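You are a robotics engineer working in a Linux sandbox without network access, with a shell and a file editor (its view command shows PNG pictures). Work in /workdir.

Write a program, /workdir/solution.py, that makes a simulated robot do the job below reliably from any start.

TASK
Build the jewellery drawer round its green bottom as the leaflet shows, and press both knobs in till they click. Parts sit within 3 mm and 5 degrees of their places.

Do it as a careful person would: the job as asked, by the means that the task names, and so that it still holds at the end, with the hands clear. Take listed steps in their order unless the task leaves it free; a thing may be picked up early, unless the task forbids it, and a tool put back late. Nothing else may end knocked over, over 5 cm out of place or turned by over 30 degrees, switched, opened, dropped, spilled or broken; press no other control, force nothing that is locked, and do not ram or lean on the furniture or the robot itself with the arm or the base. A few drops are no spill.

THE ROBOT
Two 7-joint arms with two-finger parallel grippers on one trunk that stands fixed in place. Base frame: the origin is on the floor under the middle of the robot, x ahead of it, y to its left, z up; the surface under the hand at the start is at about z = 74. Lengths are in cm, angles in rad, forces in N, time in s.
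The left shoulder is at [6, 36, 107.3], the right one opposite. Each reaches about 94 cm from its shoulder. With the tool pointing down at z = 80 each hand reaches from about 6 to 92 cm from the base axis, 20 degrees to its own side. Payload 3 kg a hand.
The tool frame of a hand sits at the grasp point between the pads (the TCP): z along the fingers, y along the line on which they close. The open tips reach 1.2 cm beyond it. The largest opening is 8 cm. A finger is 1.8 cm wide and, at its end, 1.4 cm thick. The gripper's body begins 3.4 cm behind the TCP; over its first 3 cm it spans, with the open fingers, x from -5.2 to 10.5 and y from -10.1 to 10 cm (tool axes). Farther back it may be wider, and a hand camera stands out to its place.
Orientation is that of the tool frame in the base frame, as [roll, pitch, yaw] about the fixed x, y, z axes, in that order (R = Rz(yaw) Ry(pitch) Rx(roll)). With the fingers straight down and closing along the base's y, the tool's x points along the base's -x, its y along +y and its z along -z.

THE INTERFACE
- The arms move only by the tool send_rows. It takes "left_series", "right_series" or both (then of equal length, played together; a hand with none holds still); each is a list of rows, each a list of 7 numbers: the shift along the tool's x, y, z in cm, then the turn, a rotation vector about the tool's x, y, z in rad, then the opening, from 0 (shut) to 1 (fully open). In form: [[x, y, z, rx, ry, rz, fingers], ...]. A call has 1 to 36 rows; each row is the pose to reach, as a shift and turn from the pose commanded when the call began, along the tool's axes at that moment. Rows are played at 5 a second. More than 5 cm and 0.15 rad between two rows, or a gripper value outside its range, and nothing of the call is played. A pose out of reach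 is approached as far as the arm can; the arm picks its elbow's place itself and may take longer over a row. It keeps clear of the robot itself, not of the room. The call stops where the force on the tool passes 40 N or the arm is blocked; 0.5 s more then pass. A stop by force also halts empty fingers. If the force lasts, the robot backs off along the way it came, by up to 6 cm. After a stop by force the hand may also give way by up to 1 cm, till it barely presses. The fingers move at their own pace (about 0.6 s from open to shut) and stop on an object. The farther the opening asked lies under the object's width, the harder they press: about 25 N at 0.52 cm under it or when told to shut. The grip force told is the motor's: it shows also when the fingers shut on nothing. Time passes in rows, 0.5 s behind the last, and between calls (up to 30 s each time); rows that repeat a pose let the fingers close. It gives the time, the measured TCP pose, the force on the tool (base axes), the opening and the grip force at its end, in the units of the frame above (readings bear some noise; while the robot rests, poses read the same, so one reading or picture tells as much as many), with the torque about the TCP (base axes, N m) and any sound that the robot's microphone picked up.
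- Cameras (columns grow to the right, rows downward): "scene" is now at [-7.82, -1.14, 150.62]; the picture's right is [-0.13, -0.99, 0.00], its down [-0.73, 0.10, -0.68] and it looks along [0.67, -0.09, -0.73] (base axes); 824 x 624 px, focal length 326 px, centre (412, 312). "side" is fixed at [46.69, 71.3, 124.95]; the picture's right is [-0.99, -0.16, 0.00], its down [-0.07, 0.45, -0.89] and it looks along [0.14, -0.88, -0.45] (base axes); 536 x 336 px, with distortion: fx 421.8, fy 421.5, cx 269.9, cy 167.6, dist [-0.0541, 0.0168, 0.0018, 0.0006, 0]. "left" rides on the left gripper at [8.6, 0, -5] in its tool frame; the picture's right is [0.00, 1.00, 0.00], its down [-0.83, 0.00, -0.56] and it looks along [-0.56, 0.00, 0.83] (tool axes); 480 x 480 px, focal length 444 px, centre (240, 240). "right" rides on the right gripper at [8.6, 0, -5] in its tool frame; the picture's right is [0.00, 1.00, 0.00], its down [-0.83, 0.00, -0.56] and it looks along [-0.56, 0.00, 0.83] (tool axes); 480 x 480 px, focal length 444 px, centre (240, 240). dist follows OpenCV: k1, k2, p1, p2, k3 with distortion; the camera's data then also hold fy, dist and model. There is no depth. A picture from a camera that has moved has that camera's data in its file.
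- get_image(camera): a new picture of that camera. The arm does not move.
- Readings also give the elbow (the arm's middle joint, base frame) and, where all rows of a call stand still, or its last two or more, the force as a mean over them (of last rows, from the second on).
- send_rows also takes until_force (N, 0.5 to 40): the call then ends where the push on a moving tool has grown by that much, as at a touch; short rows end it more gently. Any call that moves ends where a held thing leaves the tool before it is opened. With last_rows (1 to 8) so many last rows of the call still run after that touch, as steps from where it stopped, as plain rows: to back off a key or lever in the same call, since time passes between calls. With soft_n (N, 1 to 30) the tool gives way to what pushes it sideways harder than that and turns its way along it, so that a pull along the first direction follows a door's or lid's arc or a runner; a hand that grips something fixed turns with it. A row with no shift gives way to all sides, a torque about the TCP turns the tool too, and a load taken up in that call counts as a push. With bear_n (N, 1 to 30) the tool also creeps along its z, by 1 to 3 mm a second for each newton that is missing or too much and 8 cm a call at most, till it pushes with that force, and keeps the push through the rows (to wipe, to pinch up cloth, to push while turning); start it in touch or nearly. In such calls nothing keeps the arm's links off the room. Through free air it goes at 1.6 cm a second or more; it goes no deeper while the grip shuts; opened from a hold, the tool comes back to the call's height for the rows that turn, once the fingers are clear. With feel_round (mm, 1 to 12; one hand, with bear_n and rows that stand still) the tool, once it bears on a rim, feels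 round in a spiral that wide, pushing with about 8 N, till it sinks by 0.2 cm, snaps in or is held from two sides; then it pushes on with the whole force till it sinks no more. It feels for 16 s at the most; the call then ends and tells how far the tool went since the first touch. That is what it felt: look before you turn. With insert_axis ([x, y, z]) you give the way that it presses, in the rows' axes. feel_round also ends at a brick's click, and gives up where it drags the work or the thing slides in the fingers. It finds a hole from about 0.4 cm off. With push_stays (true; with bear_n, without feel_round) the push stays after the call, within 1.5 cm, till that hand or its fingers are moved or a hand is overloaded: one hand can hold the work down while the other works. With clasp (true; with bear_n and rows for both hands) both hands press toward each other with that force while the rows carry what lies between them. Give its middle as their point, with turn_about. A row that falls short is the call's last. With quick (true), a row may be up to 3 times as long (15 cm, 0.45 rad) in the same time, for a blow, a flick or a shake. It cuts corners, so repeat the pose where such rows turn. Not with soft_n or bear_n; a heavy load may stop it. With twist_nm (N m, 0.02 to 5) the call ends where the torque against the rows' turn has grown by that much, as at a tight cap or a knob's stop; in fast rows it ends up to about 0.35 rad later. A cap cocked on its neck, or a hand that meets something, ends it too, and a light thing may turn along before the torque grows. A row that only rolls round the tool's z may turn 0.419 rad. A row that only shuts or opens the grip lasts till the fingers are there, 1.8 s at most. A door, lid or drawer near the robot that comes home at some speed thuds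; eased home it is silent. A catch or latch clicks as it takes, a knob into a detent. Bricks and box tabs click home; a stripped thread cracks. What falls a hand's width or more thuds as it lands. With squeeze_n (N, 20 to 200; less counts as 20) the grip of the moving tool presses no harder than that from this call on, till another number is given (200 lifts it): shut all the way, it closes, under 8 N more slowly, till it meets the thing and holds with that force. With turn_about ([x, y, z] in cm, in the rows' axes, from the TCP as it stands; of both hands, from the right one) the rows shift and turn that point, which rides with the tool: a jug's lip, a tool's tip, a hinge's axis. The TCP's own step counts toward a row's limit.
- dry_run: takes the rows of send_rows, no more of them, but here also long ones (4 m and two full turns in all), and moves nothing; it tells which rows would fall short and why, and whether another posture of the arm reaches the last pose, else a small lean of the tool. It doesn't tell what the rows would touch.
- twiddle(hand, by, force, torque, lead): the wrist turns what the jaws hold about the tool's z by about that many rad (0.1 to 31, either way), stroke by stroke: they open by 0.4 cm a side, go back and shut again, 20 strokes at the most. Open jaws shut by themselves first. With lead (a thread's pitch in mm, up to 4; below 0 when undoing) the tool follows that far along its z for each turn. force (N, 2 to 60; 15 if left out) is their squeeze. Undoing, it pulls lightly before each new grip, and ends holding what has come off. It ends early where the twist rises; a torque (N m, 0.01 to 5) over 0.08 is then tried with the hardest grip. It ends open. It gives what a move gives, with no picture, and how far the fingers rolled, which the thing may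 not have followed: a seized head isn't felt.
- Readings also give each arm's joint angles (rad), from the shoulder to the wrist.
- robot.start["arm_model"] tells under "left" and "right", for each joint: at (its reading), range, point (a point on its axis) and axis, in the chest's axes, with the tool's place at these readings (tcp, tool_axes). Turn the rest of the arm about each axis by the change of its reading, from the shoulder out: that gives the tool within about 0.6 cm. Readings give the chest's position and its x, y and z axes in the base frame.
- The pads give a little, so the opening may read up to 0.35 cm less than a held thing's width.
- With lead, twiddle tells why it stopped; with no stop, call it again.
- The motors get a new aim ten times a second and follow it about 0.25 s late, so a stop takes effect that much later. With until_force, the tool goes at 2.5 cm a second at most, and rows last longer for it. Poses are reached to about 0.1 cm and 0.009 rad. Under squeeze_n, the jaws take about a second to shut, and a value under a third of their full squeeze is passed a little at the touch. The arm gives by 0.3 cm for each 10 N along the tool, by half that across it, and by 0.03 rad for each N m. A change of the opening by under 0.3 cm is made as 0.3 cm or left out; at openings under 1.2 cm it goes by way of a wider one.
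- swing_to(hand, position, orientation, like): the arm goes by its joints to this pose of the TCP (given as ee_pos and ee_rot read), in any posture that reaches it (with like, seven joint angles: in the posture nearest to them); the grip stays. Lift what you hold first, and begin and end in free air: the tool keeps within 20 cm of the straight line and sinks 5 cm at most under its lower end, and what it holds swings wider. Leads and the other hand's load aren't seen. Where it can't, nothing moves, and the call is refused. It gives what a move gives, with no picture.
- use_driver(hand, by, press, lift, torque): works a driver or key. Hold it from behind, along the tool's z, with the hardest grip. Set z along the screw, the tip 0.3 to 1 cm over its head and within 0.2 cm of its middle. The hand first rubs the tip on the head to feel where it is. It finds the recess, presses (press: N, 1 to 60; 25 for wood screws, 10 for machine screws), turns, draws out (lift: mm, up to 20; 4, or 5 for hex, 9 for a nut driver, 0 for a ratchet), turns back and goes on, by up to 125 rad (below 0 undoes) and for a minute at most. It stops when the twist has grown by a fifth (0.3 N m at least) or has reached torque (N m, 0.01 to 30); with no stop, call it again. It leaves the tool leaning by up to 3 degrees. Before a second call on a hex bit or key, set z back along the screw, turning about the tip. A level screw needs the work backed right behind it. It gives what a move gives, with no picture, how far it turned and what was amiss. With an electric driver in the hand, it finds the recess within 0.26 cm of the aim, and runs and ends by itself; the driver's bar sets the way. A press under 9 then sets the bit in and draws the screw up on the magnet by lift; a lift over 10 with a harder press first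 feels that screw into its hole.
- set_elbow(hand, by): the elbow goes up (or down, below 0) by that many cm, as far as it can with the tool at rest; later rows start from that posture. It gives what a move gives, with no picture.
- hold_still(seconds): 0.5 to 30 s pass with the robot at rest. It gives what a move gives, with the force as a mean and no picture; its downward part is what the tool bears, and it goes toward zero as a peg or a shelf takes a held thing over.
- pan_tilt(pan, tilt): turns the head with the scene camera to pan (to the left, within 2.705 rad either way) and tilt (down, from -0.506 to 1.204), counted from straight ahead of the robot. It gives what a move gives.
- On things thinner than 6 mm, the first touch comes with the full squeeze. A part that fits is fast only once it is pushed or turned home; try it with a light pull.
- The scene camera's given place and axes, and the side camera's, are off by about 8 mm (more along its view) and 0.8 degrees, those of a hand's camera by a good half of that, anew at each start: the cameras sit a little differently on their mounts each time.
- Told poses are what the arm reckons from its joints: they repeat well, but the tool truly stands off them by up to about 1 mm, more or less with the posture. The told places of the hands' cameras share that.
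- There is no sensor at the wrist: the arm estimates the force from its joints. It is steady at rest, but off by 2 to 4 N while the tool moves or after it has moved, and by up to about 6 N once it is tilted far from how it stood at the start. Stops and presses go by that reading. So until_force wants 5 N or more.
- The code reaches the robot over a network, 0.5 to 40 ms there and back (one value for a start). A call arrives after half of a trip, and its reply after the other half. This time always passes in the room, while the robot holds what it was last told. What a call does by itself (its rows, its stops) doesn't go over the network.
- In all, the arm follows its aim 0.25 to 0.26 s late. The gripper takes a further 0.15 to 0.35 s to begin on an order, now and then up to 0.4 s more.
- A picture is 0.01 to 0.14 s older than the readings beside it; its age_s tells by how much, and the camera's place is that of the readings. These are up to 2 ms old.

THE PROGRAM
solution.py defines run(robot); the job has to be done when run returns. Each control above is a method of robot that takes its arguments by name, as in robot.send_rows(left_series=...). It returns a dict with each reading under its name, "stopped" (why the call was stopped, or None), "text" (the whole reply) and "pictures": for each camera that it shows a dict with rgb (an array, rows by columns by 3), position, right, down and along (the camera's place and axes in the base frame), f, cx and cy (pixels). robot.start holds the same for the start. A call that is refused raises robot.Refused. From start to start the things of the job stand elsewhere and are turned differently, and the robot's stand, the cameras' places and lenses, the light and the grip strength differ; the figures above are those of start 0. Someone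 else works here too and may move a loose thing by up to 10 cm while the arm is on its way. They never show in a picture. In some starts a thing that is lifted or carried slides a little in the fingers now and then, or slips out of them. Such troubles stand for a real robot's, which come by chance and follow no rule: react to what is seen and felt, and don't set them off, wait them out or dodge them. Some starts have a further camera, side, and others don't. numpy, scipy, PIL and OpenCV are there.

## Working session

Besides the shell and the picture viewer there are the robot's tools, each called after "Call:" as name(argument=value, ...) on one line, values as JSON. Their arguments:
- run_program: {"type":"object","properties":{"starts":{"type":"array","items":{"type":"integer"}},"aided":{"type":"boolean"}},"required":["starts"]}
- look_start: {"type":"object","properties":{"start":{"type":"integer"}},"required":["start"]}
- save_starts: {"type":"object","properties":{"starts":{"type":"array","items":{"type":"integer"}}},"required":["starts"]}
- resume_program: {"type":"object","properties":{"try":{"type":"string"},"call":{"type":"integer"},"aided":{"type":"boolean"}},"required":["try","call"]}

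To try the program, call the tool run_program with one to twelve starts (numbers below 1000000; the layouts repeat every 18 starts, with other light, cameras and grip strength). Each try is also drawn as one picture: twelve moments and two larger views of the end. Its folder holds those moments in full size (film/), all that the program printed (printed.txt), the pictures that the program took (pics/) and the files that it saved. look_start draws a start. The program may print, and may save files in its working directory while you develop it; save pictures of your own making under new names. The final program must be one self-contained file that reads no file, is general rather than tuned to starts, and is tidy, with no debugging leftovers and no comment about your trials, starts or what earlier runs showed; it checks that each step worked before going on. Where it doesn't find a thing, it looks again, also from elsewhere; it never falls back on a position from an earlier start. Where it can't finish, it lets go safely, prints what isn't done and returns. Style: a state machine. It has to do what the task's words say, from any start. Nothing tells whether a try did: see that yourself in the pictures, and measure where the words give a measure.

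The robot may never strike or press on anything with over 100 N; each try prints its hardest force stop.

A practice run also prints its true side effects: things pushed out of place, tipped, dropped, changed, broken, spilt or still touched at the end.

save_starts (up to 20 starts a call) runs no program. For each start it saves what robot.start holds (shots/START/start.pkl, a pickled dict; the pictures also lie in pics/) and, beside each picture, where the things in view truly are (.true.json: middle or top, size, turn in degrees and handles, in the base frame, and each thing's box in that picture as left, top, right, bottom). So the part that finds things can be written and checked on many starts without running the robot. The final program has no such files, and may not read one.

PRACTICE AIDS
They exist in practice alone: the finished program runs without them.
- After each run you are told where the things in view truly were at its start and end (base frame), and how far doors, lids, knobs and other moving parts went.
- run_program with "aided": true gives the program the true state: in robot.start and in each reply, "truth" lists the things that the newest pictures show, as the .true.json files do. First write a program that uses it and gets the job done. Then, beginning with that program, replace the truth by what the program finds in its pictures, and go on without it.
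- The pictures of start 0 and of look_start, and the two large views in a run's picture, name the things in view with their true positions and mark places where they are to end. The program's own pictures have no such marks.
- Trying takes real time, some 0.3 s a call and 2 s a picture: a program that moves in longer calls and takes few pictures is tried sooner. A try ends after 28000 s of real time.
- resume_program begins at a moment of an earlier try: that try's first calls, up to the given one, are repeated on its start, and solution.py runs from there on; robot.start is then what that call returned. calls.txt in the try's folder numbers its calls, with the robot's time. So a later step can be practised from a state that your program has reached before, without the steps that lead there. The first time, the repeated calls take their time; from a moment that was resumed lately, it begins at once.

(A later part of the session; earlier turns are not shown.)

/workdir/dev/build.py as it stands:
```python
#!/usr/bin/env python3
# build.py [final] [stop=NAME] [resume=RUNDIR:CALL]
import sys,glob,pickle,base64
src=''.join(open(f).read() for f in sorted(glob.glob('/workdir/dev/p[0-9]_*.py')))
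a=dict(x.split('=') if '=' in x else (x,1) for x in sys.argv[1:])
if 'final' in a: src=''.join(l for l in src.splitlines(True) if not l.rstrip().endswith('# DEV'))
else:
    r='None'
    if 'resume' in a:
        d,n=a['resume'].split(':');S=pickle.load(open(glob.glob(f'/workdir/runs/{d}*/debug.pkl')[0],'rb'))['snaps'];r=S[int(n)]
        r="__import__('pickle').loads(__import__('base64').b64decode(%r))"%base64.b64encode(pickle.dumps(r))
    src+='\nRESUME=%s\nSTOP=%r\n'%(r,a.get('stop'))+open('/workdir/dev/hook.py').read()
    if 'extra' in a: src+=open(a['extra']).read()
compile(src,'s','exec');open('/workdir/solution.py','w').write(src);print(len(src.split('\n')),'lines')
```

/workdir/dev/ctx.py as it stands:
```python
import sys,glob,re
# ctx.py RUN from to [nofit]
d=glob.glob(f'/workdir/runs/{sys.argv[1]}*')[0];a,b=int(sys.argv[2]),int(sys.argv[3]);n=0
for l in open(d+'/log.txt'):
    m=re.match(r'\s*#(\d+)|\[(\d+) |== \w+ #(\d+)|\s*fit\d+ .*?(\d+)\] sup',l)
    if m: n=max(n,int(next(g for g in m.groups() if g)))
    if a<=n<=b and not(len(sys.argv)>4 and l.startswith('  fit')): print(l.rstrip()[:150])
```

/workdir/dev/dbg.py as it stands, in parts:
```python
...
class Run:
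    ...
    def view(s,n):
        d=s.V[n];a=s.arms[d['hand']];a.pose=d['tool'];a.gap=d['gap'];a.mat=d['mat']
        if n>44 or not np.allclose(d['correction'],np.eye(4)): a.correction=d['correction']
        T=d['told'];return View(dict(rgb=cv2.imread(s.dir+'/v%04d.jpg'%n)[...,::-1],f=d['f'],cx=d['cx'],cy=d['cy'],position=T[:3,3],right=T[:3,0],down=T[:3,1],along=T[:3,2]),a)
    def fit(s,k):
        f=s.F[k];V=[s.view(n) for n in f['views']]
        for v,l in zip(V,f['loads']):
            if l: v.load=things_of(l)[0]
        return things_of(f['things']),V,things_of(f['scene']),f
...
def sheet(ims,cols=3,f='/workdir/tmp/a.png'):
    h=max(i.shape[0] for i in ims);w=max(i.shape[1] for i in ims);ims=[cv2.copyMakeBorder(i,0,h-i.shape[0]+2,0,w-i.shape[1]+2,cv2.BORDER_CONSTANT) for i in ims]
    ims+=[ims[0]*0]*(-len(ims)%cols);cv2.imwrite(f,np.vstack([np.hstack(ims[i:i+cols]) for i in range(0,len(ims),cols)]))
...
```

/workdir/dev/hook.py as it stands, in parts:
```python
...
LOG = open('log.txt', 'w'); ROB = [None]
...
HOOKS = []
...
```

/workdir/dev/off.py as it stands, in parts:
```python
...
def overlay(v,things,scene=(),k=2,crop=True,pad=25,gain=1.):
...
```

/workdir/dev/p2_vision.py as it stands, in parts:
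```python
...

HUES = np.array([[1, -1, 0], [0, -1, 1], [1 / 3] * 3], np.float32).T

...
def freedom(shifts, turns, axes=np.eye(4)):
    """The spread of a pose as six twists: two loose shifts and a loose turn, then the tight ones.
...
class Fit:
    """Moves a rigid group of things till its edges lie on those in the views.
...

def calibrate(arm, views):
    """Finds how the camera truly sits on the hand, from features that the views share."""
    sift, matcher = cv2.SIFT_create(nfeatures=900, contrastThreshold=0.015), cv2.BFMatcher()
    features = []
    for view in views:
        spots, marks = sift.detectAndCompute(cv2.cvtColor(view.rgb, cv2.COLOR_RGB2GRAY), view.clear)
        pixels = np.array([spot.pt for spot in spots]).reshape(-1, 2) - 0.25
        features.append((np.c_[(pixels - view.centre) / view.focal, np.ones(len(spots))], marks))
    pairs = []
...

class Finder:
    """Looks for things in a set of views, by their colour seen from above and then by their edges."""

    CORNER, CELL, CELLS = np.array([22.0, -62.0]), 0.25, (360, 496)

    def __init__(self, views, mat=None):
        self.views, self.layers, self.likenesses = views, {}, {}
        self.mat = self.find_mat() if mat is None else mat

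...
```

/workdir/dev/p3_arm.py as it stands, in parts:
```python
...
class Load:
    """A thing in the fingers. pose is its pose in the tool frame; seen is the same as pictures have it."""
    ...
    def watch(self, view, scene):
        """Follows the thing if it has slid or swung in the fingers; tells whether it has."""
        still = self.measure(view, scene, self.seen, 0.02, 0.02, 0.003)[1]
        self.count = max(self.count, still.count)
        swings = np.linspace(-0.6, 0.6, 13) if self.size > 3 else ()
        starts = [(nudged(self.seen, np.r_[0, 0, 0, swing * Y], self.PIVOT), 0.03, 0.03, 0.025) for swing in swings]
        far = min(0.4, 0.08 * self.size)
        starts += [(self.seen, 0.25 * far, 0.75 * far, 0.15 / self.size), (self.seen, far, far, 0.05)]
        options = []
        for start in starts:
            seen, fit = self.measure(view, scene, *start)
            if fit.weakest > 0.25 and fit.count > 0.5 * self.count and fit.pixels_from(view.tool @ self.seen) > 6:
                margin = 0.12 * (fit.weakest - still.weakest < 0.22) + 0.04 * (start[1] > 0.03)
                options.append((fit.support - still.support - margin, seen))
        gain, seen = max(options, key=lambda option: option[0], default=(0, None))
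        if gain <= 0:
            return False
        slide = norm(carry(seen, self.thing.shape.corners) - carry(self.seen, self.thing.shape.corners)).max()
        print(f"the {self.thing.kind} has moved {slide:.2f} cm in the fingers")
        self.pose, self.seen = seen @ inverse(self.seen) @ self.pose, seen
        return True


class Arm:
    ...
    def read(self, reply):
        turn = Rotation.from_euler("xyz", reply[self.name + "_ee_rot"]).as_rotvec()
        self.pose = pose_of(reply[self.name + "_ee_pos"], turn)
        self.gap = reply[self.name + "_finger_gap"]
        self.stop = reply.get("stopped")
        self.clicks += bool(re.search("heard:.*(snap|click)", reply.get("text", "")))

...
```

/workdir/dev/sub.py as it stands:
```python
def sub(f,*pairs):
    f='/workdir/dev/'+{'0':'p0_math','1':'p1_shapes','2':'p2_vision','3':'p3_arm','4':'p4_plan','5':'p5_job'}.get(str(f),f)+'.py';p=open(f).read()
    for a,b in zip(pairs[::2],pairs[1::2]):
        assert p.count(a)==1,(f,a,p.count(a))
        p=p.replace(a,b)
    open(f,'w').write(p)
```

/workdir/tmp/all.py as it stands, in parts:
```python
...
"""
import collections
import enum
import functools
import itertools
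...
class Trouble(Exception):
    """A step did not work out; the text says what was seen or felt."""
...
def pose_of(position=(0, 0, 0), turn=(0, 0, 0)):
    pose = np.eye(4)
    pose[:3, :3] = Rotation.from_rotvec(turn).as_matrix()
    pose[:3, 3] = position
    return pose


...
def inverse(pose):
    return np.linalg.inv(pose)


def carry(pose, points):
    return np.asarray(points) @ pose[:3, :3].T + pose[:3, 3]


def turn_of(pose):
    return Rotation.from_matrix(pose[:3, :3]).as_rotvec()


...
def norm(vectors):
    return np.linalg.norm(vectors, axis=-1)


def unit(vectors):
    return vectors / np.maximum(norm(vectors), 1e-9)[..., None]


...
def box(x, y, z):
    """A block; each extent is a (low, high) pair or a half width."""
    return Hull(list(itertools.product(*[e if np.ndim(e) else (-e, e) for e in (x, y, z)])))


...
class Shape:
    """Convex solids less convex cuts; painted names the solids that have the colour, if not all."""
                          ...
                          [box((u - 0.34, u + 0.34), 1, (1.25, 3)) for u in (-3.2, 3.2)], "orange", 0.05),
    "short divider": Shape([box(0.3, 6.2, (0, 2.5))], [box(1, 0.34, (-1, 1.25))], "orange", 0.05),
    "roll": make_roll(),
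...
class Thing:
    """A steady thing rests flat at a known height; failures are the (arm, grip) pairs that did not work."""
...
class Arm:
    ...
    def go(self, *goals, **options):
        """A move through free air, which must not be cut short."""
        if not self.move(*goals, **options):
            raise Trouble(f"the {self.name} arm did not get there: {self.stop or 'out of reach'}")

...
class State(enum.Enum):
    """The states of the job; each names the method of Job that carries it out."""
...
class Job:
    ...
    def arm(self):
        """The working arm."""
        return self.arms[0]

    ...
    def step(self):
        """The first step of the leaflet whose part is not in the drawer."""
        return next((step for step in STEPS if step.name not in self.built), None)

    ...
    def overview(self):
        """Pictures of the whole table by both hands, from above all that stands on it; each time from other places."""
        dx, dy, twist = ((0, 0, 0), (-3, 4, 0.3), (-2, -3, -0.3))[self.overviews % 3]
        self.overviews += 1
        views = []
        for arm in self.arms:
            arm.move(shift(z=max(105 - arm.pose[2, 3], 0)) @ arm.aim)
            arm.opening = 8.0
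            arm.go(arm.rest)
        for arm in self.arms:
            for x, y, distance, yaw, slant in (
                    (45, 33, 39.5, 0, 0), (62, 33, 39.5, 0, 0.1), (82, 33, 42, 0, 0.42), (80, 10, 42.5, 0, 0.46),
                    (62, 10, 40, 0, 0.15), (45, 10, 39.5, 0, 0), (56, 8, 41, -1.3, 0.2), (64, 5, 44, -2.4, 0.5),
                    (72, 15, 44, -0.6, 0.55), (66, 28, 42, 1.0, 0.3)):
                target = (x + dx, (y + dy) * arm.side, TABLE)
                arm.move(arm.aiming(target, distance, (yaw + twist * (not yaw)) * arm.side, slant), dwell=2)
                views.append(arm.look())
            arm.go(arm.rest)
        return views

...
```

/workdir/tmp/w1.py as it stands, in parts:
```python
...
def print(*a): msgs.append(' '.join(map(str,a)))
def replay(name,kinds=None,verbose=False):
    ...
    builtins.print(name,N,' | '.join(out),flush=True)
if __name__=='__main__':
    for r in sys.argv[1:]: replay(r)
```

```bash
cd /workdir && cat > tmp/q.py <<'E'
exec(open('/workdir/tmp/w1.py').read().split("if __name__")[0])
_m=Load.measure
def m(s,view,scene,start,a,b,c):
    p,f=_m(s,view,scene,start,a,b,c)
    if view.arm.pose is CUR[0]: builtins.print('%.0f:%.2f/%.2f/%d'%(np.degrees(turn_of(p@inverse(s.first))[1]),f.support,f.weakest,f.count),end=' ')
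    return p,f
Load.measure=m;CUR=[None]
_w=Load.watch
def w(s,v,S):
    n=[n for n,d in RV.items() if np.allclose(d['tool'],v.tool)][0]
    CUR[0]=v.arm.pose if n in(306,312,314) else None
    if CUR[0] is not None: builtins.print('\n',n,s.count,end=' ')
    return _w(s,v,S)
Load.watch=w;RV=Run('018_start38').V
replay('018_start38',['short divider'])
E
python3 tmp/q.py
```

```text
 306 61 -11:0.66/0.33/61 -45:0.45/0.07/40 -39:0.46/0.07/39 -33:0.48/0.11/44 -25:0.58/0.19/45 -21:0.62/0.28/58 -13:0.72/0.46/59 -10:0.66/0.30/60 -5:0.64/0.31/60 -1:0.60/0.28/62 4:0.54/0.26/63 10:0.47/0.17/63 14:0.44/0.18/63 26:0.50/0.14/42 -10:0.67/0.32/60 -13:0.73/0.46/59 
 312 61 -11:0.75/0.41/48 -44:0.52/0.08/38 -39:0.52/0.10/39 -32:0.59/0.11/41 -24:0.69/0.22/38 -21:0.71/0.26/41 -13:0.75/0.41/48 -11:0.76/0.41/48 -6:0.66/0.12/50 -2:0.62/0.11/52 8:0.49/0.24/63 11:0.53/0.25/64 15:0.49/0.25/62 25:0.62/0.09/43 -11:0.76/0.41/49 -12:0.74/0.41/48 
 314 61 -10:0.65/0.17/40 -45:0.49/0.00/31 -39:0.55/0.00/31 -33:0.61/0.00/30 -27:0.66/0.00/32 -19:0.73/0.31/37 -15:0.69/0.25/39 -12:0.67/0.13/40 -8:0.62/0.17/42 -1:0.53/0.08/45 5:0.50/0.09/49 10:0.51/0.13/53 21:0.60/0.19/45 22:0.61/0.24/46 -11:0.66/0.12/40 -13:0.69/0.33/38 018_start38 31 292 short d 0.26 e0.14/-0 | 294 short d 0.86 e0.08/-1 | 303 short d 0.36 e0.14/-2 | !306 short d - e0.14/-2 | !312 short d - e0.18/-4 | !314 short d - e0.48/-11 | !316 short d - e0.68/-17 | !318 short d - e0.78/-19 | 322 short d 3.02 e0.06/1
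```

```bash
cd /workdir && cat > tmp/e.py <<'E'
import sys,re;sys.path.insert(0,'/workdir/dev')
from sub import sub
sub(3,'''                margin = 0.12 * (fit.weakest - still.weakest < 0.22) + 0.04 * (start[1] > 0.03)
                options.append((fit.support - still.support - margin, seen))
''','''                gain = fit.support - still.support + 0.5 * (fit.weakest - still.weakest)
                options.append((gain - 0.04 * (start[1] > 0.03), seen))
''','        if gain <= 0:','        if gain < 0.125:')
E
python3 tmp/e.py
export OMP_NUM_THREADS=1 OPENBLAS_NUM_THREADS=1
time (python3 tmp/w1.py 017_start0 017_start24 017_start29 018_start37 018_start38 018_start39 > tmp/o1.txt 2>&1 &
python3 tmp/w1.py 018_start40 018_start43 018_start44 018_start45 > tmp/o2.txt 2>&1; wait); cut -c1-700 tmp/o1.txt tmp/o2.txt
```

```text
017_start0 138 260 end 0.38 e0.07/-0 | 459 short d 0.43 e0.11/1
017_start24 93 254 end 0.47 e0.27/-0 | 533 pillow 0.27 e0.12/-1
017_start29 109 
018_start37 91 178 right s 0.69 e0.10/0
018_start38 70 292 short d 0.26 e0.14/-0 | 294 short d 0.86 e0.08/-1 | 303 short d 0.36 e0.14/-2 | !306 short d - e0.14/-2 | !312 short d - e0.18/-4 | 314 short d 1.33 e0.16/-2 | !316 short d - e0.35/-8 | !318 short d - e0.45/-10 | 322 short d 1.59 e0.06/-0
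018_start39 89 668 knob 0.38
018_start40 113 124 face 0.53 e0.66/1
018_start43 138 288 end 0.63 e0.21/1
018_start44 97 
018_start45 75 
real	1m41.224s
user	2m54.549s
sys	0m0.681s
```

```bash
cd /workdir && python3 dev/ctx.py 018_start39 650 685 | cut -c1-130 | head -50; cat > tmp/q.py <<'E'
exec(open('/workdir/dev/dbg.py').read())
ims=[]
for r,n in (('018_start39',668),):
    R=Run(r)
    ks=[k for k,f in enumerate(R.F) if f['things'][0][0]=='knob' and n-14<f['views'][0]<=n+2 and len(f['views'])==1]
    ns=sorted({R.F[k]['views'][0] for k in ks});print(ns)
    for m in ns[-3:]:
        kk=[k for k in ks if R.F[k]['views'][0]==m]
        T,V,S,f=R.fit(kk[0 if m>=666 else -1]);im=overlay(V[0],T,S,k=1,crop=False,gain=1.8);ims.append(cv2.resize(im[280:,120:360],None,fx=2,fy=2))
sheet(ims)
E
python3 tmp/q.py
```

```text
  #650 t838 r n7  p[ 63.95 -21.    86.89] F[-1. -3. -1.] gap7.96
  #652 t840 r n5  p[ 66.61 -23.73  87.38] F[ 0. -2. -1.] gap7.96
  fit631 knob [651, 653] sup 0.79/0.70 n 195 [-0.42 -0.01 -0.03] [-0.     0.     0.002]
== plan #653
== pick #654 ('knob', 'right', None, 'lean 0.50', 'width 1.3 open 2.7', '')
  #655 t843 r n15  p[ 62.27 -27.35  83.8 ] F[-0. -3. -1.] gap7.96
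  #656 t844 r n3  p[ 62.28 -27.35  83.34] F[-1. -4.  0.] gap7.96
  fit632 knob [657] sup 0.81/0.78 n 98 [-0.07 -0.07  0.02] [-0.     0.    -0.026]
  #658 t847 r n8  p[ 64.12 -25.42  78.19] F[-3. -2.  1.] gap2.72
  fit633 knob [657, 659] sup 0.65/0.68 n 189 [ 0.02  0.02 -0.01] [-0.    -0.    -0.001]
  #660 t848 r n3  p[ 64.53 -25.07  77.3 ] F[-3. -1.  0.] gap2.72
  #661 t850 r n9 until=8 p[ 65.27 -24.38  75.52] F[-3. -2.  4.] gap2.71
  #662 t852 r n6 squee=60 p[ 65.27 -24.3   75.52] F[-1. -3.  3.] gap1.24
  fit634 knob [663] sup 0.62/0.34 n 57 [ 0.06 -0.02 -0.09] [-0.  0.  0.]
  fit635 knob [663] sup 0.66/0.33 n 51 [-0.03 -0.04 -0.11] [-0.049  0.051  0.   ]
  fit636 knob [663] sup 0.67/0.34 n 48 [-0.03 -0.03 -0.01] [-0.015  0.016  0.   ]
  #664 t854 r n4  p[ 65.27 -24.28  76.64] F[-1. -0. -2.] gap1.24
== approach #664
  #665 t855 r n5  p[ 65.23 -24.35  82.72] F[-0. -1. -2.] gap1.24
  #666 t859 r n13  p[ 62.43 -32.87  82.74] F[ 0. -2. -2.] gap1.24
  #667 t860 r n3  p[ 62.46 -32.86  82.04] F[-0. -3.  0.] gap1.24
  fit637 knob [668] sup 0.67/0.34 n 48 [0.01 0.02 0.  ] [-0. -0. -0.]
  fit638 knob [668] sup 0.71/0.35 n 39 [0.02 0.02 0.18] [-0.015  0.009  0.   ]
  fit639 knob [668] sup 0.76/0.43 n 55 [0.07 0.11 0.24] [ 0.081 -0.047 -0.   ]
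  fit640 knob [668] sup 0.77/0.44 n 54 [0.08 0.1  0.35] [ 0.071 -0.041 -0.   ]
  fit641 stand [668] sup 0.94/0.92 n 92 [-0.11 -0.08  0.02] [ 0.     0.    -0.001]
== align #668
  #669 t862 r n8  p[ 62.32 -32.93  78.02] F[-0. -2.  0.] gap1.24
  fit642 knob [670] sup 0.79/0.37 n 49 [-0.   -0.    0.01] [-0.  0. -0.]
  fit643 knob [670] sup 0.84/0.40 n 39 [-0.   -0.01  0.18] [-0.009  0.005 -0.   ]
  fit644 knob [670] sup 0.86/0.40 n 40 [-0.   -0.01  0.21] [-0.015  0.009 -0.   ]
  fit645 knob [670] sup 0.90/0.44 n 48 [ 0.   -0.01  0.3 ] [-0.015  0.009  0.   ]
  fit646 stand [668, 670] sup 0.83/0.81 n 183 [-0.02 -0.02  0.03] [-0.  0. -0.]
  #671 t863 r n2  p[ 62.32 -32.92  77.49] F[-1. -2.  0.] gap1.24
== lower #671
  #672 t865 r n6 until=7 p[ 62.33 -32.99  76.66] F[-0. -3.  1.] gap1.24
== let_go #672
  #673 t867 r n6  p[ 62.33 -32.99  76.66] F[ 0. -3.  0.] gap1.82
  #674 t869 r n7  p[ 62.33 -32.94  80.54] F[-1. -3. -2.] gap1.82
== plan #674
== pick #675 ('knob', 'right', 'back knob', 'lean 0.00', 'width 1.3 open 2.7', '')
  #676 t870 r n3  p[ 62.31 -33.02  83.77] F[ 0. -3. -3.] gap1.82
  #677 t873 r n11  p[ 62.06 -33.64  85.65] F[-1. -1. -2.] gap7.98
  fit647 knob [678] sup 0.66/0.56 n 96 [-0.01 -0.04  0.02] [-0.     0.     0.095]
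  #679 t875 r n8  p[ 62.02 -33.64  79.89] F[ 0. -2. -0.] gap2.68
  fit648 knob [678, 680] sup 0.66/0.58 n 192 [ 0.01  0.01 -0.03] [-0.     0.     0.033]
  #681 t876 r n3  p[ 62.05 -33.63  78.84] F[ 0. -1.  2.] gap2.68
  #682 t879 r n9 until=8 p[ 62.03 -33.71  76.65] F[-0. -0.  1.] gap2.68
  #683 t881 r n6 squee=60 p[ 62.03 -33.7   76.65] F[-0. -0.  1.] gap1.26
  fit649 knob [684] sup 0.77/0.38 n 58 [ 0.03 -0.06  0.  ] [-0.  0.  0.]
[657, 663, 668, 670]
```

View /workdir/tmp/a.png

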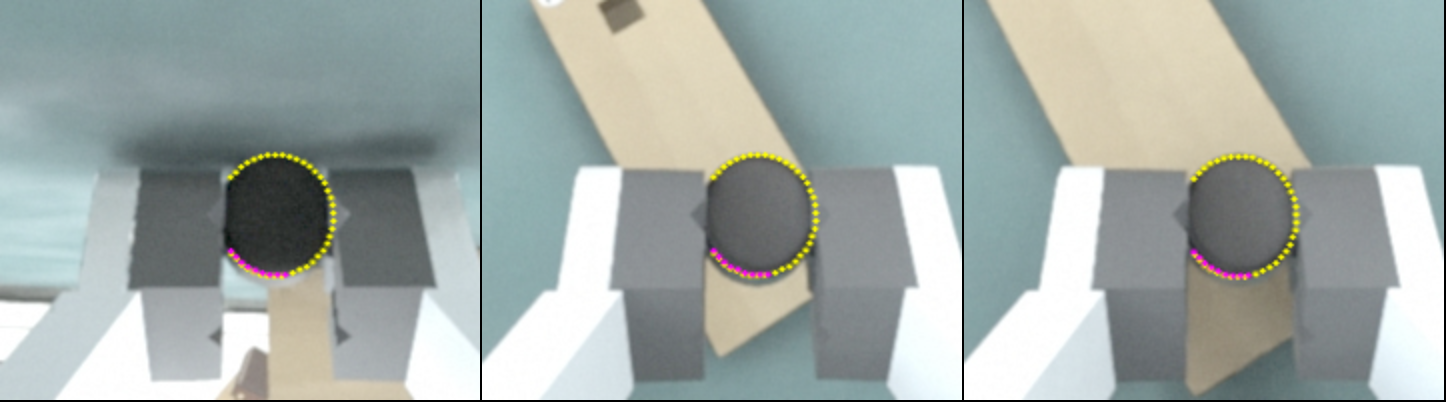

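```bash
cd /workdir && cat > tmp/e.py <<'E'
import sys,re;sys.path.insert(0,'/workdir/dev')
from sub import sub
sub(3,'''        self.count = max(self.count, still.count)
''','''        self.count = max(self.count, still.count)
        if still.support > 0.93 * self.support and still.weakest > 0.3:
            return False
''')
sub(0,'import collections\n','import collections\nimport copy\n')
p=open('dev/p2_vision.py').read();a=p.index('def calibrate(');b=p.index('class Finder')
sub(2,p[a:b],'''def shared_features(views):
    """Rows of two views' numbers and the rays along which their cameras see the same feature."""
    sift, matcher = cv2.SIFT_create(nfeatures=900, contrastThreshold=0.015), cv2.BFMatcher()
    features = []
    for view in views:
        spots, marks = sift.detectAndCompute(cv2.cvtColor(view.rgb, cv2.COLOR_RGB2GRAY), view.clear)
        pixels = np.array([spot.pt for spot in spots]).reshape(-1, 2) - 0.25
        features.append((np.c_[(pixels - view.centre) / view.focal, np.ones(len(spots))], marks))
    pairs = []
    for i, j in itertools.combinations(range(len(views)), 2):
        if min(len(features[i][0]), len(features[j][0])) > 2:
            pairs += [(i, j, *features[i][0][best.queryIdx], *features[j][0][best.trainIdx])
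                      for best, next_best in matcher.knnMatch(features[i][1], features[j][1], k=2)
                      if best.distance < 0.72 * next_best.distance]
    return np.array(pairs)


def fingertip_ray(views):
    """The ray along which a camera sees the point between its fingertips, or None if they are not made out."""
    view = copy.copy(views[0])
    view.smooth = np.mean([other.smooth for other in views], axis=0)
    half = view.arm.gap / 2
    plates = [box((0.87, TIP[0]), (s * (half + 0.93), s * (half + 1.43)), (-0.55, TIP[2])) for s in (-1, 1)]
    tips = view.fingers = view.load = Thing("fingertips", view.tool, Shape(plates, colour="white"))
    fit = Fit([tips], [view], freedom((0.3, 0.35, 0.1), (1e-5, 1e-5, 0.002), view.camera))
    LOG.write(f"  TIPS {fit.support:.2f} {fit.step.round(2)} {turn_of(view.arm.correction) * 50} {view.arm.correction[:3, 3]}\\n")  # DEV
    return unit(carry(inverse(view.camera) @ tips.pose, TIP)) if fit.support > 0.4 else None


def calibrate(arm, views):
    """Finds how the camera truly sits on the hand, from features that the views share and from the fingertips."""
    pairs = shared_features(views)
    if len(pairs) < 60:
        raise Trouble(f"the {arm.name} camera shows too little to be calibrated")
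    first, second = pairs[:, :2].astype(int).T
    told, focal = np.array([view.told for view in views]), views[0].focal

    def misses(values, scale, tip_ray):
        correction = pose_of(values[:3], values[3:] / 50)
        cameras = told @ correction
        ray1 = np.einsum("nij,nj->ni", cameras[first, :3, :3], pairs[:, 2:5])
        ray2 = np.einsum("nij,nj->ni", cameras[second, :3, :3], pairs[:, 5:8])
        base = unit(cameras[first, :3, 3] - cameras[second, :3, 3])
        plane1, plane2 = np.cross(base, ray1), np.cross(base, ray2)
        miss = focal * (plane1 * ray2).sum(1) / np.hypot(norm(plane1), norm(plane2))
        tip_miss = [] if tip_ray is None else unit(carry(inverse(arm.mount @ correction), TIP)) - tip_ray
        return np.r_[miss / np.hypot(miss, scale), 0.3 * values, np.multiply(tip_miss, 2 * focal)]

    values, tip_ray = np.zeros(6), None
    for scales in ((10, 4, 1.5, 0.8), (4, 1.5, 0.8), (1.5, 0.8)):
        for scale in scales:
            values = least_squares(misses, values, args=(scale, tip_ray)).x
        arm.correction = pose_of(values[:3], values[3:] / 50)
        tip_ray = fingertip_ray(views)


''','HUES = np.array(','TIP = np.array([0.9, 0, 1.03])  # between the fingertips, on the camera\'s side\nHUES = np.array(')
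sub(5,'''            arm.opening = 8.0
            arm.go(arm.rest)''','''            arm.opening = 5.0
            arm.go(arm.rest)''')
E
python3 tmp/e.py; python3 dev/build.py stop=face; cat > tmp/x_cal.py <<'E'

def _stop(J, name):
    if name == 'plan':
        T = [t for d in VIEWS.values() for t in d['truth']]
        for t in J.loose + [J.bottom]:
            c = t.middle; e = min((np.array(x['centre']) - c for x in T), key=norm)
            if norm(e) < 1.5: LOG.write('ERR %s %s\n' % (t.kind, e.round(2)))
        return State.DONE
HOOKS.append(_stop)
E
python3 dev/build.py extra=tmp/x_cal.py
```

```text
2331 lines
2340 lines
```

Call:
run_program(starts=[40,24,38,45], aided=true)

```text
start 40: the program ran to its end; ended at 60 s after 46 calls; force stops 0; side effects: none; picture: runs/019_start40/film.png
truly, at the start (base frame, cm): lined drawer bottom middle [63.1, 5.0, 74.2], turned 91.0 degrees; drawer face middle [46.1, 13.1, 76.5], turned -91.0 degrees; drawer end middle [41.2, 3.0, 76.8], turned -90.0 degrees; drawer side middle [63.3, 24.5, 76.8], turned -90.0 degrees; short divider middle [63.3, 33.0, 75.6], turned -90.0 degrees; drawer side middle [63.3, 20.0, 76.8], turned -90.0 degrees; short divider middle [63.3, 28.8, 75.6], turned -90.0 degrees; long divider middle [50.8, 27.5, 75.6], turned -90.0 degrees; ring roll middle [55.7, -13.9, 75.4], turned 16.0 degrees; ring roll middle [47.9, -7.1, 75.4], turned 25.0 degrees; ring roll middle [76.0, -24.9, 75.4], turned 27.0 degrees; watch pillow middle [64.9, -32.6, 75.8], turned -132.0 degrees; small cover middle [46.3, -17.0, 74.5], turned -76.0 degrees; drawer pull middle [53.3, 30.4, 76.1], turned 4.0 degrees; small cover middle [66.6, -18.4, 74.5], turned 138.0 degrees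; drawer pull middle [52.2, -1.9, 76.1], turned 90.0 degrees
truly, at the end (base frame, cm): lined drawer bottom middle [63.1, 5.0, 74.2], turned 91.0 degrees; drawer face middle [46.1, 13.1, 76.5], turned -91.0 degrees; drawer end middle [41.2, 3.0, 76.8], turned -90.0 degrees; drawer side middle [63.3, 24.5, 76.8], turned -90.0 degrees; short divider middle [63.3, 33.0, 75.6], turned -90.0 degrees; drawer side middle [63.3, 20.0, 76.8], turned -90.0 degrees; short divider middle [63.3, 28.8, 75.6], turned -90.0 degrees; long divider middle [50.8, 27.5, 75.6], turned -90.0 degrees; ring roll middle [55.7, -13.9, 75.4], turned 16.0 degrees; ring roll middle [47.9, -7.1, 75.4], turned 25.0 degrees; ring roll middle [76.0, -24.9, 75.4], turned 27.0 degrees; watch pillow middle [64.9, -32.6, 75.8], turned -132.0 degrees; small cover middle [46.3, -17.0, 74.5], turned -76.0 degrees; drawer pull middle [53.3, 30.4, 76.1], turned 4.0 degrees; small cover middle [66.6, -18.4, 74.5], turned 138.0 degrees; drawer pull middle [52.2, -1.9, 76.1], turned 90.0 degrees
[46 t60] Not done: face, left side, right side, end, long divider, left divider, right divider, back roll, middle roll, front roll, pillow, front cover, back cover, front knob, back knob, left pull, right pull

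start 24: the program ran to its end; ended at 62 s after 46 calls; force stops 0; side effects: none; picture: runs/019_start24/film.png
truly, at the start (base frame, cm): lined drawer bottom middle [66.9, -8.2, 74.2], turned -80.0 degrees; drawer face middle [56.0, -2.1, 76.5], turned -93.0 degrees; drawer end middle [51.2, -7.0, 76.8], turned -90.0 degrees; drawer side middle [73.3, 14.5, 76.8], turned -90.0 degrees; short divider middle [73.3, 23.0, 75.6], turned -90.0 degrees; drawer side middle [73.3, 10.0, 76.8], turned -90.0 degrees; short divider middle [73.3, 18.8, 75.6], turned -90.0 degrees; long divider middle [60.8, 17.5, 75.6], turned -90.0 degrees; ring roll middle [68.7, -27.0, 75.4], turned -147.0 degrees; ring roll middle [59.5, -32.9, 75.4], turned -18.0 degrees; ring roll middle [58.5, -25.7, 75.4], turned -90.0 degrees; watch pillow middle [89.3, -40.5, 75.8], turned 77.0 degrees; small cover middle [69.6, -43.2, 74.5], turned -58.0 degrees; drawer pull middle [47.2, 9.7, 76.1], turned 104.0 degrees; small cover middle [52.0, -42.4, 74.5], turned -63.0 degrees; drawer pull middle [79.9, 3.8, 76.1], turned 123.0 degrees
truly, at the end (base frame, cm): lined drawer bottom middle [66.9, -8.2, 74.2], turned -80.0 degrees; drawer face middle [56.0, -2.1, 76.5], turned -93.0 degrees; drawer end middle [51.2, -7.0, 76.8], turned -90.0 degrees; drawer side middle [73.3, 14.5, 76.8], turned -90.0 degrees; short divider middle [73.3, 23.0, 75.6], turned -90.0 degrees; drawer side middle [73.3, 10.0, 76.8], turned -90.0 degrees; short divider middle [73.3, 18.8, 75.6], turned -90.0 degrees; long divider middle [60.8, 17.5, 75.6], turned -90.0 degrees; ring roll middle [68.7, -27.0, 75.4], turned -147.0 degrees; ring roll middle [59.5, -32.9, 75.4], turned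 -18.0 degrees; ring roll middle [58.5, -25.7, 75.4], turned -90.0 degrees; watch pillow middle [89.3, -40.5, 75.8], turned 77.0 degrees; small cover middle [69.6, -43.2, 74.5], turned -58.0 degrees; drawer pull middle [47.2, 9.7, 76.1], turned 104.0 degrees; small cover middle [52.0, -42.4, 74.5], turned -63.0 degrees; drawer pull middle [79.9, 3.8, 76.1], turned 123.0 degrees
[46 t62] Not done: face, left side, right side, end, long divider, left divider, right divider, back roll, middle roll, front roll, pillow, front cover, back cover, front knob, back knob, left pull, right pull

start 38: the program ran to its end; ended at 61 s after 46 calls; force stops 0; side effects: none; picture: runs/019_start38/film.png
truly, at the start (base frame, cm): lined drawer bottom middle [76.5, -1.7, 74.2], turned -92.0 degrees; drawer face middle [60.9, 0.3, 76.5], turned -87.0 degrees; drawer end middle [56.2, -2.0, 76.8], turned -90.0 degrees; drawer side middle [78.3, 19.5, 76.8], turned -90.0 degrees; short divider middle [78.3, 28.0, 75.6], turned -90.0 degrees; drawer side middle [78.3, 15.0, 76.8], turned -90.0 degrees; short divider middle [78.3, 23.8, 75.6], turned -90.0 degrees; long divider middle [65.8, 22.5, 75.6], turned -90.0 degrees; ring roll middle [83.7, -16.5, 75.4], turned 81.0 degrees; ring roll middle [55.5, -22.8, 75.4], turned -129.0 degrees; ring roll middle [65.9, -15.4, 75.4], turned 70.0 degrees; watch pillow middle [86.4, -35.9, 75.8], turned -13.0 degrees; small cover middle [65.6, -25.5, 74.5], turned -165.0 degrees; drawer pull middle [56.3, 13.4, 76.1], turned -166.0 degrees; small cover middle [77.3, -39.5, 74.5], turned 12.0 degrees; drawer pull middle [53.0, -14.2, 76.1], turned 3.0 degrees
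truly, at the end (base frame, cm): lined drawer bottom middle [76.5, -1.7, 74.2], turned -92.0 degrees; drawer face middle [60.9, 0.3, 76.5], turned -87.0 degrees; drawer end middle [56.2, -2.0, 76.8], turned -90.0 degrees; drawer side middle [78.3, 19.5, 76.8], turned -90.0 degrees; short divider middle [78.3, 28.0, 75.6], turned -90.0 degrees; drawer side middle [78.3, 15.0, 76.8], turned -90.0 degrees; short divider middle [78.3, 23.8, 75.6], turned -90.0 degrees; long divider middle [65.8, 22.5, 75.6], turned -90.0 degrees; ring roll middle [83.7, -16.5, 75.4], turned 81.0 degrees; ring roll middle [55.5, -22.8, 75.4], turned -129.0 degrees; ring roll middle [65.9, -15.4, 75.4], turned 70.0 degrees; watch pillow middle [86.4, -35.9, 75.8], turned -13.0 degrees; small cover middle [65.6, -25.5, 74.5], turned -165.0 degrees; drawer pull middle [56.3, 13.4, 76.1], turned -166.0 degrees; small cover middle [77.3, -39.5, 74.5], turned 12.0 degrees; drawer pull middle [53.0, -14.2, 76.1], turned 3.0 degrees
[46 t61] Not done: face, left side, right side, end, long divider, left divider, right divider, back roll, middle roll, front roll, pillow, front cover, back cover, front knob, back knob, left pull, right pull

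start 45: the program ran to its end; ended at 61 s after 46 calls; force stops 0; side effects: none; picture: runs/019_start45/film.png
truly, at the start (base frame, cm): lined drawer bottom middle [55.0, -12.6, 74.2], turned -97.0 degrees; drawer face middle [42.6, -8.4, 76.5], turned -87.0 degrees; drawer end middle [36.2, -12.0, 76.8], turned -90.0 degrees; drawer side middle [58.3, 9.5, 76.8], turned -90.0 degrees; short divider middle [58.3, 18.0, 75.6], turned -90.0 degrees; drawer side middle [58.3, 5.0, 76.8], turned -90.0 degrees; short divider middle [58.3, 13.8, 75.6], turned -90.0 degrees; long divider middle [45.8, 12.5, 75.6], turned -90.0 degrees; ring roll middle [41.1, -48.9, 75.4], turned 80.0 degrees; ring roll middle [41.1, -27.6, 75.4], turned -56.0 degrees; ring roll middle [57.3, -34.2, 75.4], turned -145.0 degrees; watch pillow middle [73.1, -37.2, 75.8], turned 163.0 degrees; small cover middle [34.9, -36.3, 74.5], turned 83.0 degrees; drawer pull middle [52.2, 23.2, 76.1], turned -111.0 degrees; small cover middle [43.5, -40.4, 74.5], turned -91.0 degrees; drawer pull middle [36.8, 11.0, 76.1], turned -125.0 degrees
truly, at the end (base frame, cm): lined drawer bottom middle [55.0, -12.6, 74.2], turned -97.0 degrees; drawer face middle [42.6, -8.4, 76.5], turned -87.0 degrees; drawer end middle [36.2, -12.0, 76.8], turned -90.0 degrees; drawer side middle [58.3, 9.5, 76.8], turned -90.0 degrees; short divider middle [58.3, 18.0, 75.6], turned -90.0 degrees; drawer side middle [58.3, 5.0, 76.8], turned -90.0 degrees; short divider middle [58.3, 13.8, 75.6], turned -90.0 degrees; long divider middle [45.8, 12.5, 75.6], turned -90.0 degrees; ring roll middle [41.1, -48.9, 75.4], turned 80.0 degrees; ring roll middle [41.1, -27.6, 75.4], turned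 -56.0 degrees; ring roll middle [57.3, -34.2, 75.4], turned -145.0 degrees; watch pillow middle [73.1, -37.2, 75.8], turned 163.0 degrees; small cover middle [34.9, -36.3, 74.5], turned 83.0 degrees; drawer pull middle [52.2, 23.2, 76.1], turned -111.0 degrees; small cover middle [43.5, -40.4, 74.5], turned -91.0 degrees; drawer pull middle [36.8, 11.0, 76.1], turned -125.0 degrees
[46 t61] Not done: face, left side, right side, end, long divider, left divider, right divider, back roll, middle roll, front roll, pillow, front cover, back cover, front knob, back knob, left pull, right pull
```

```bash
cd /workdir && for d in runs/019*; do echo $d; grep TIPS $d/log.txt | cut -c1-140; grep ERR $d/log.txt | sed 's/.*\[//; s/\]//' | awk '{x+=$1;y+=$2;z+=$3;xx+=$1*$1;yy+=$2*$2;n++} END{print n,x/n,y/n,z/n,sqrt(xx/n),sqrt(yy/n)}'; done
```

```text
runs/019_start24
  TIPS 0.74 [ 0.03  0.03  0.02  0.    0.   -0.  ] [-0.136 -0.043  0.079] [ 0.524 -0.241 -0.355]
  TIPS 0.74 [ 0.03  0.    0.02  0.    0.   -0.  ] [-0.14  -0.007  0.085] [ 0.496 -0.247 -0.348]
  TIPS 0.74 [ 0.03  0.    0.02  0.    0.   -0.  ] [-0.14  -0.007  0.085] [ 0.496 -0.247 -0.348]
  TIPS 0.75 [-0.   -0.01  0.01 -0.   -0.    0.  ] [0.033 0.151 0.37 ] [-0.743 -0.353 -0.327]
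  TIPS 0.75 [-0.01 -0.01  0.   -0.   -0.    0.  ] [0.031 0.157 0.371] [-0.748 -0.357 -0.324]
  TIPS 0.75 [-0.01 -0.01  0.   -0.   -0.    0.  ] [0.031 0.157 0.371] [-0.748 -0.357 -0.324]
16 -0.025 -0.015 0.01375 0.0539676 0.0304138
runs/019_start38
  TIPS 0.75 [0.14 0.05 0.03 0.   0.   0.  ] [ 0.234 -0.257  0.538] [ 0.551 -0.196 -0.181]
  TIPS 0.74 [ 0.   -0.03 -0.02 -0.    0.    0.  ] [ 0.031 -0.146  0.552] [ 0.456 -0.376 -0.117]
  TIPS 0.74 [ 0.   -0.03 -0.02 -0.    0.    0.  ] [ 0.03  -0.146  0.552] [ 0.456 -0.376 -0.116]
  TIPS 0.94 [ 0.07  0.03  0.04 -0.   -0.   -0.  ] [ 0.342 -0.09  -0.039] [-0.507 -0.225  0.45 ]
  TIPS 0.94 [ 0.02  0.02  0.   -0.    0.   -0.  ] [ 0.303 -0.068 -0.033] [-0.525 -0.275  0.493]
  TIPS 0.94 [ 0.02  0.02  0.   -0.    0.   -0.  ] [ 0.302 -0.068 -0.032] [-0.525 -0.276  0.494]
16 -0.053125 0.04875 0.01375 0.0770957 0.0545436
runs/019_start40
  TIPS 0.73 [-0.03 -0.04 -0.01 -0.    0.    0.  ] [-0.308 -0.52  -0.246] [ 0.4   -0.487 -0.356]
  TIPS 0.73 [-0.   -0.03  0.02 -0.    0.    0.  ] [-0.265 -0.527 -0.246] [ 0.407 -0.449 -0.379]
  TIPS 0.73 [-0.   -0.03  0.01 -0.    0.    0.  ] [-0.267 -0.527 -0.246] [ 0.408 -0.451 -0.378]
  TIPS 0.74 [ 0.03 -0.02  0.03 -0.   -0.   -0.  ] [ 0.037 -0.029  0.4  ] [-0.347 -0.192  0.204]
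  TIPS 0.74 [-0.01 -0.01  0.02 -0.   -0.   -0.  ] [-0.015 -0.054  0.398] [-0.326 -0.238  0.223]
  TIPS 0.74 [-0.01 -0.01  0.02 -0.   -0.   -0.  ] [-0.015 -0.054  0.398] [-0.326 -0.239  0.223]
16 0.02125 0.078125 0.01375 0.0308221 0.0836286
runs/019_start45
  TIPS 0.74 [ 0.06 -0.01  0.06 -0.    0.    0.  ] [ 0.035 -0.088 -0.003] [-0.203  0.21  -0.275]
  TIPS 0.74 [-0.01 -0.02  0.03 -0.    0.    0.  ] [-0.062 -0.089 -0.001] [-0.21   0.126 -0.24 ]
  TIPS 0.74 [-0.01 -0.02  0.03 -0.    0.    0.  ] [-0.063 -0.089 -0.001] [-0.21   0.125 -0.24 ]
  TIPS 0.72 [ 0.04 -0.03  0.11  0.    0.   -0.  ] [-0.316  0.19  -0.024] [-0.443  0.104 -0.545]
  TIPS 0.72 [-0.01 -0.01  0.08  0.    0.   -0.  ] [-0.391  0.153 -0.02 ] [-0.408  0.036 -0.512]
  TIPS 0.72 [-0.02 -0.01  0.08  0.    0.   -0.  ] [-0.392  0.153 -0.02 ] [-0.408  0.035 -0.511]
16 -0.005625 0.053125 0.01375 0.0305164 0.0634921
```

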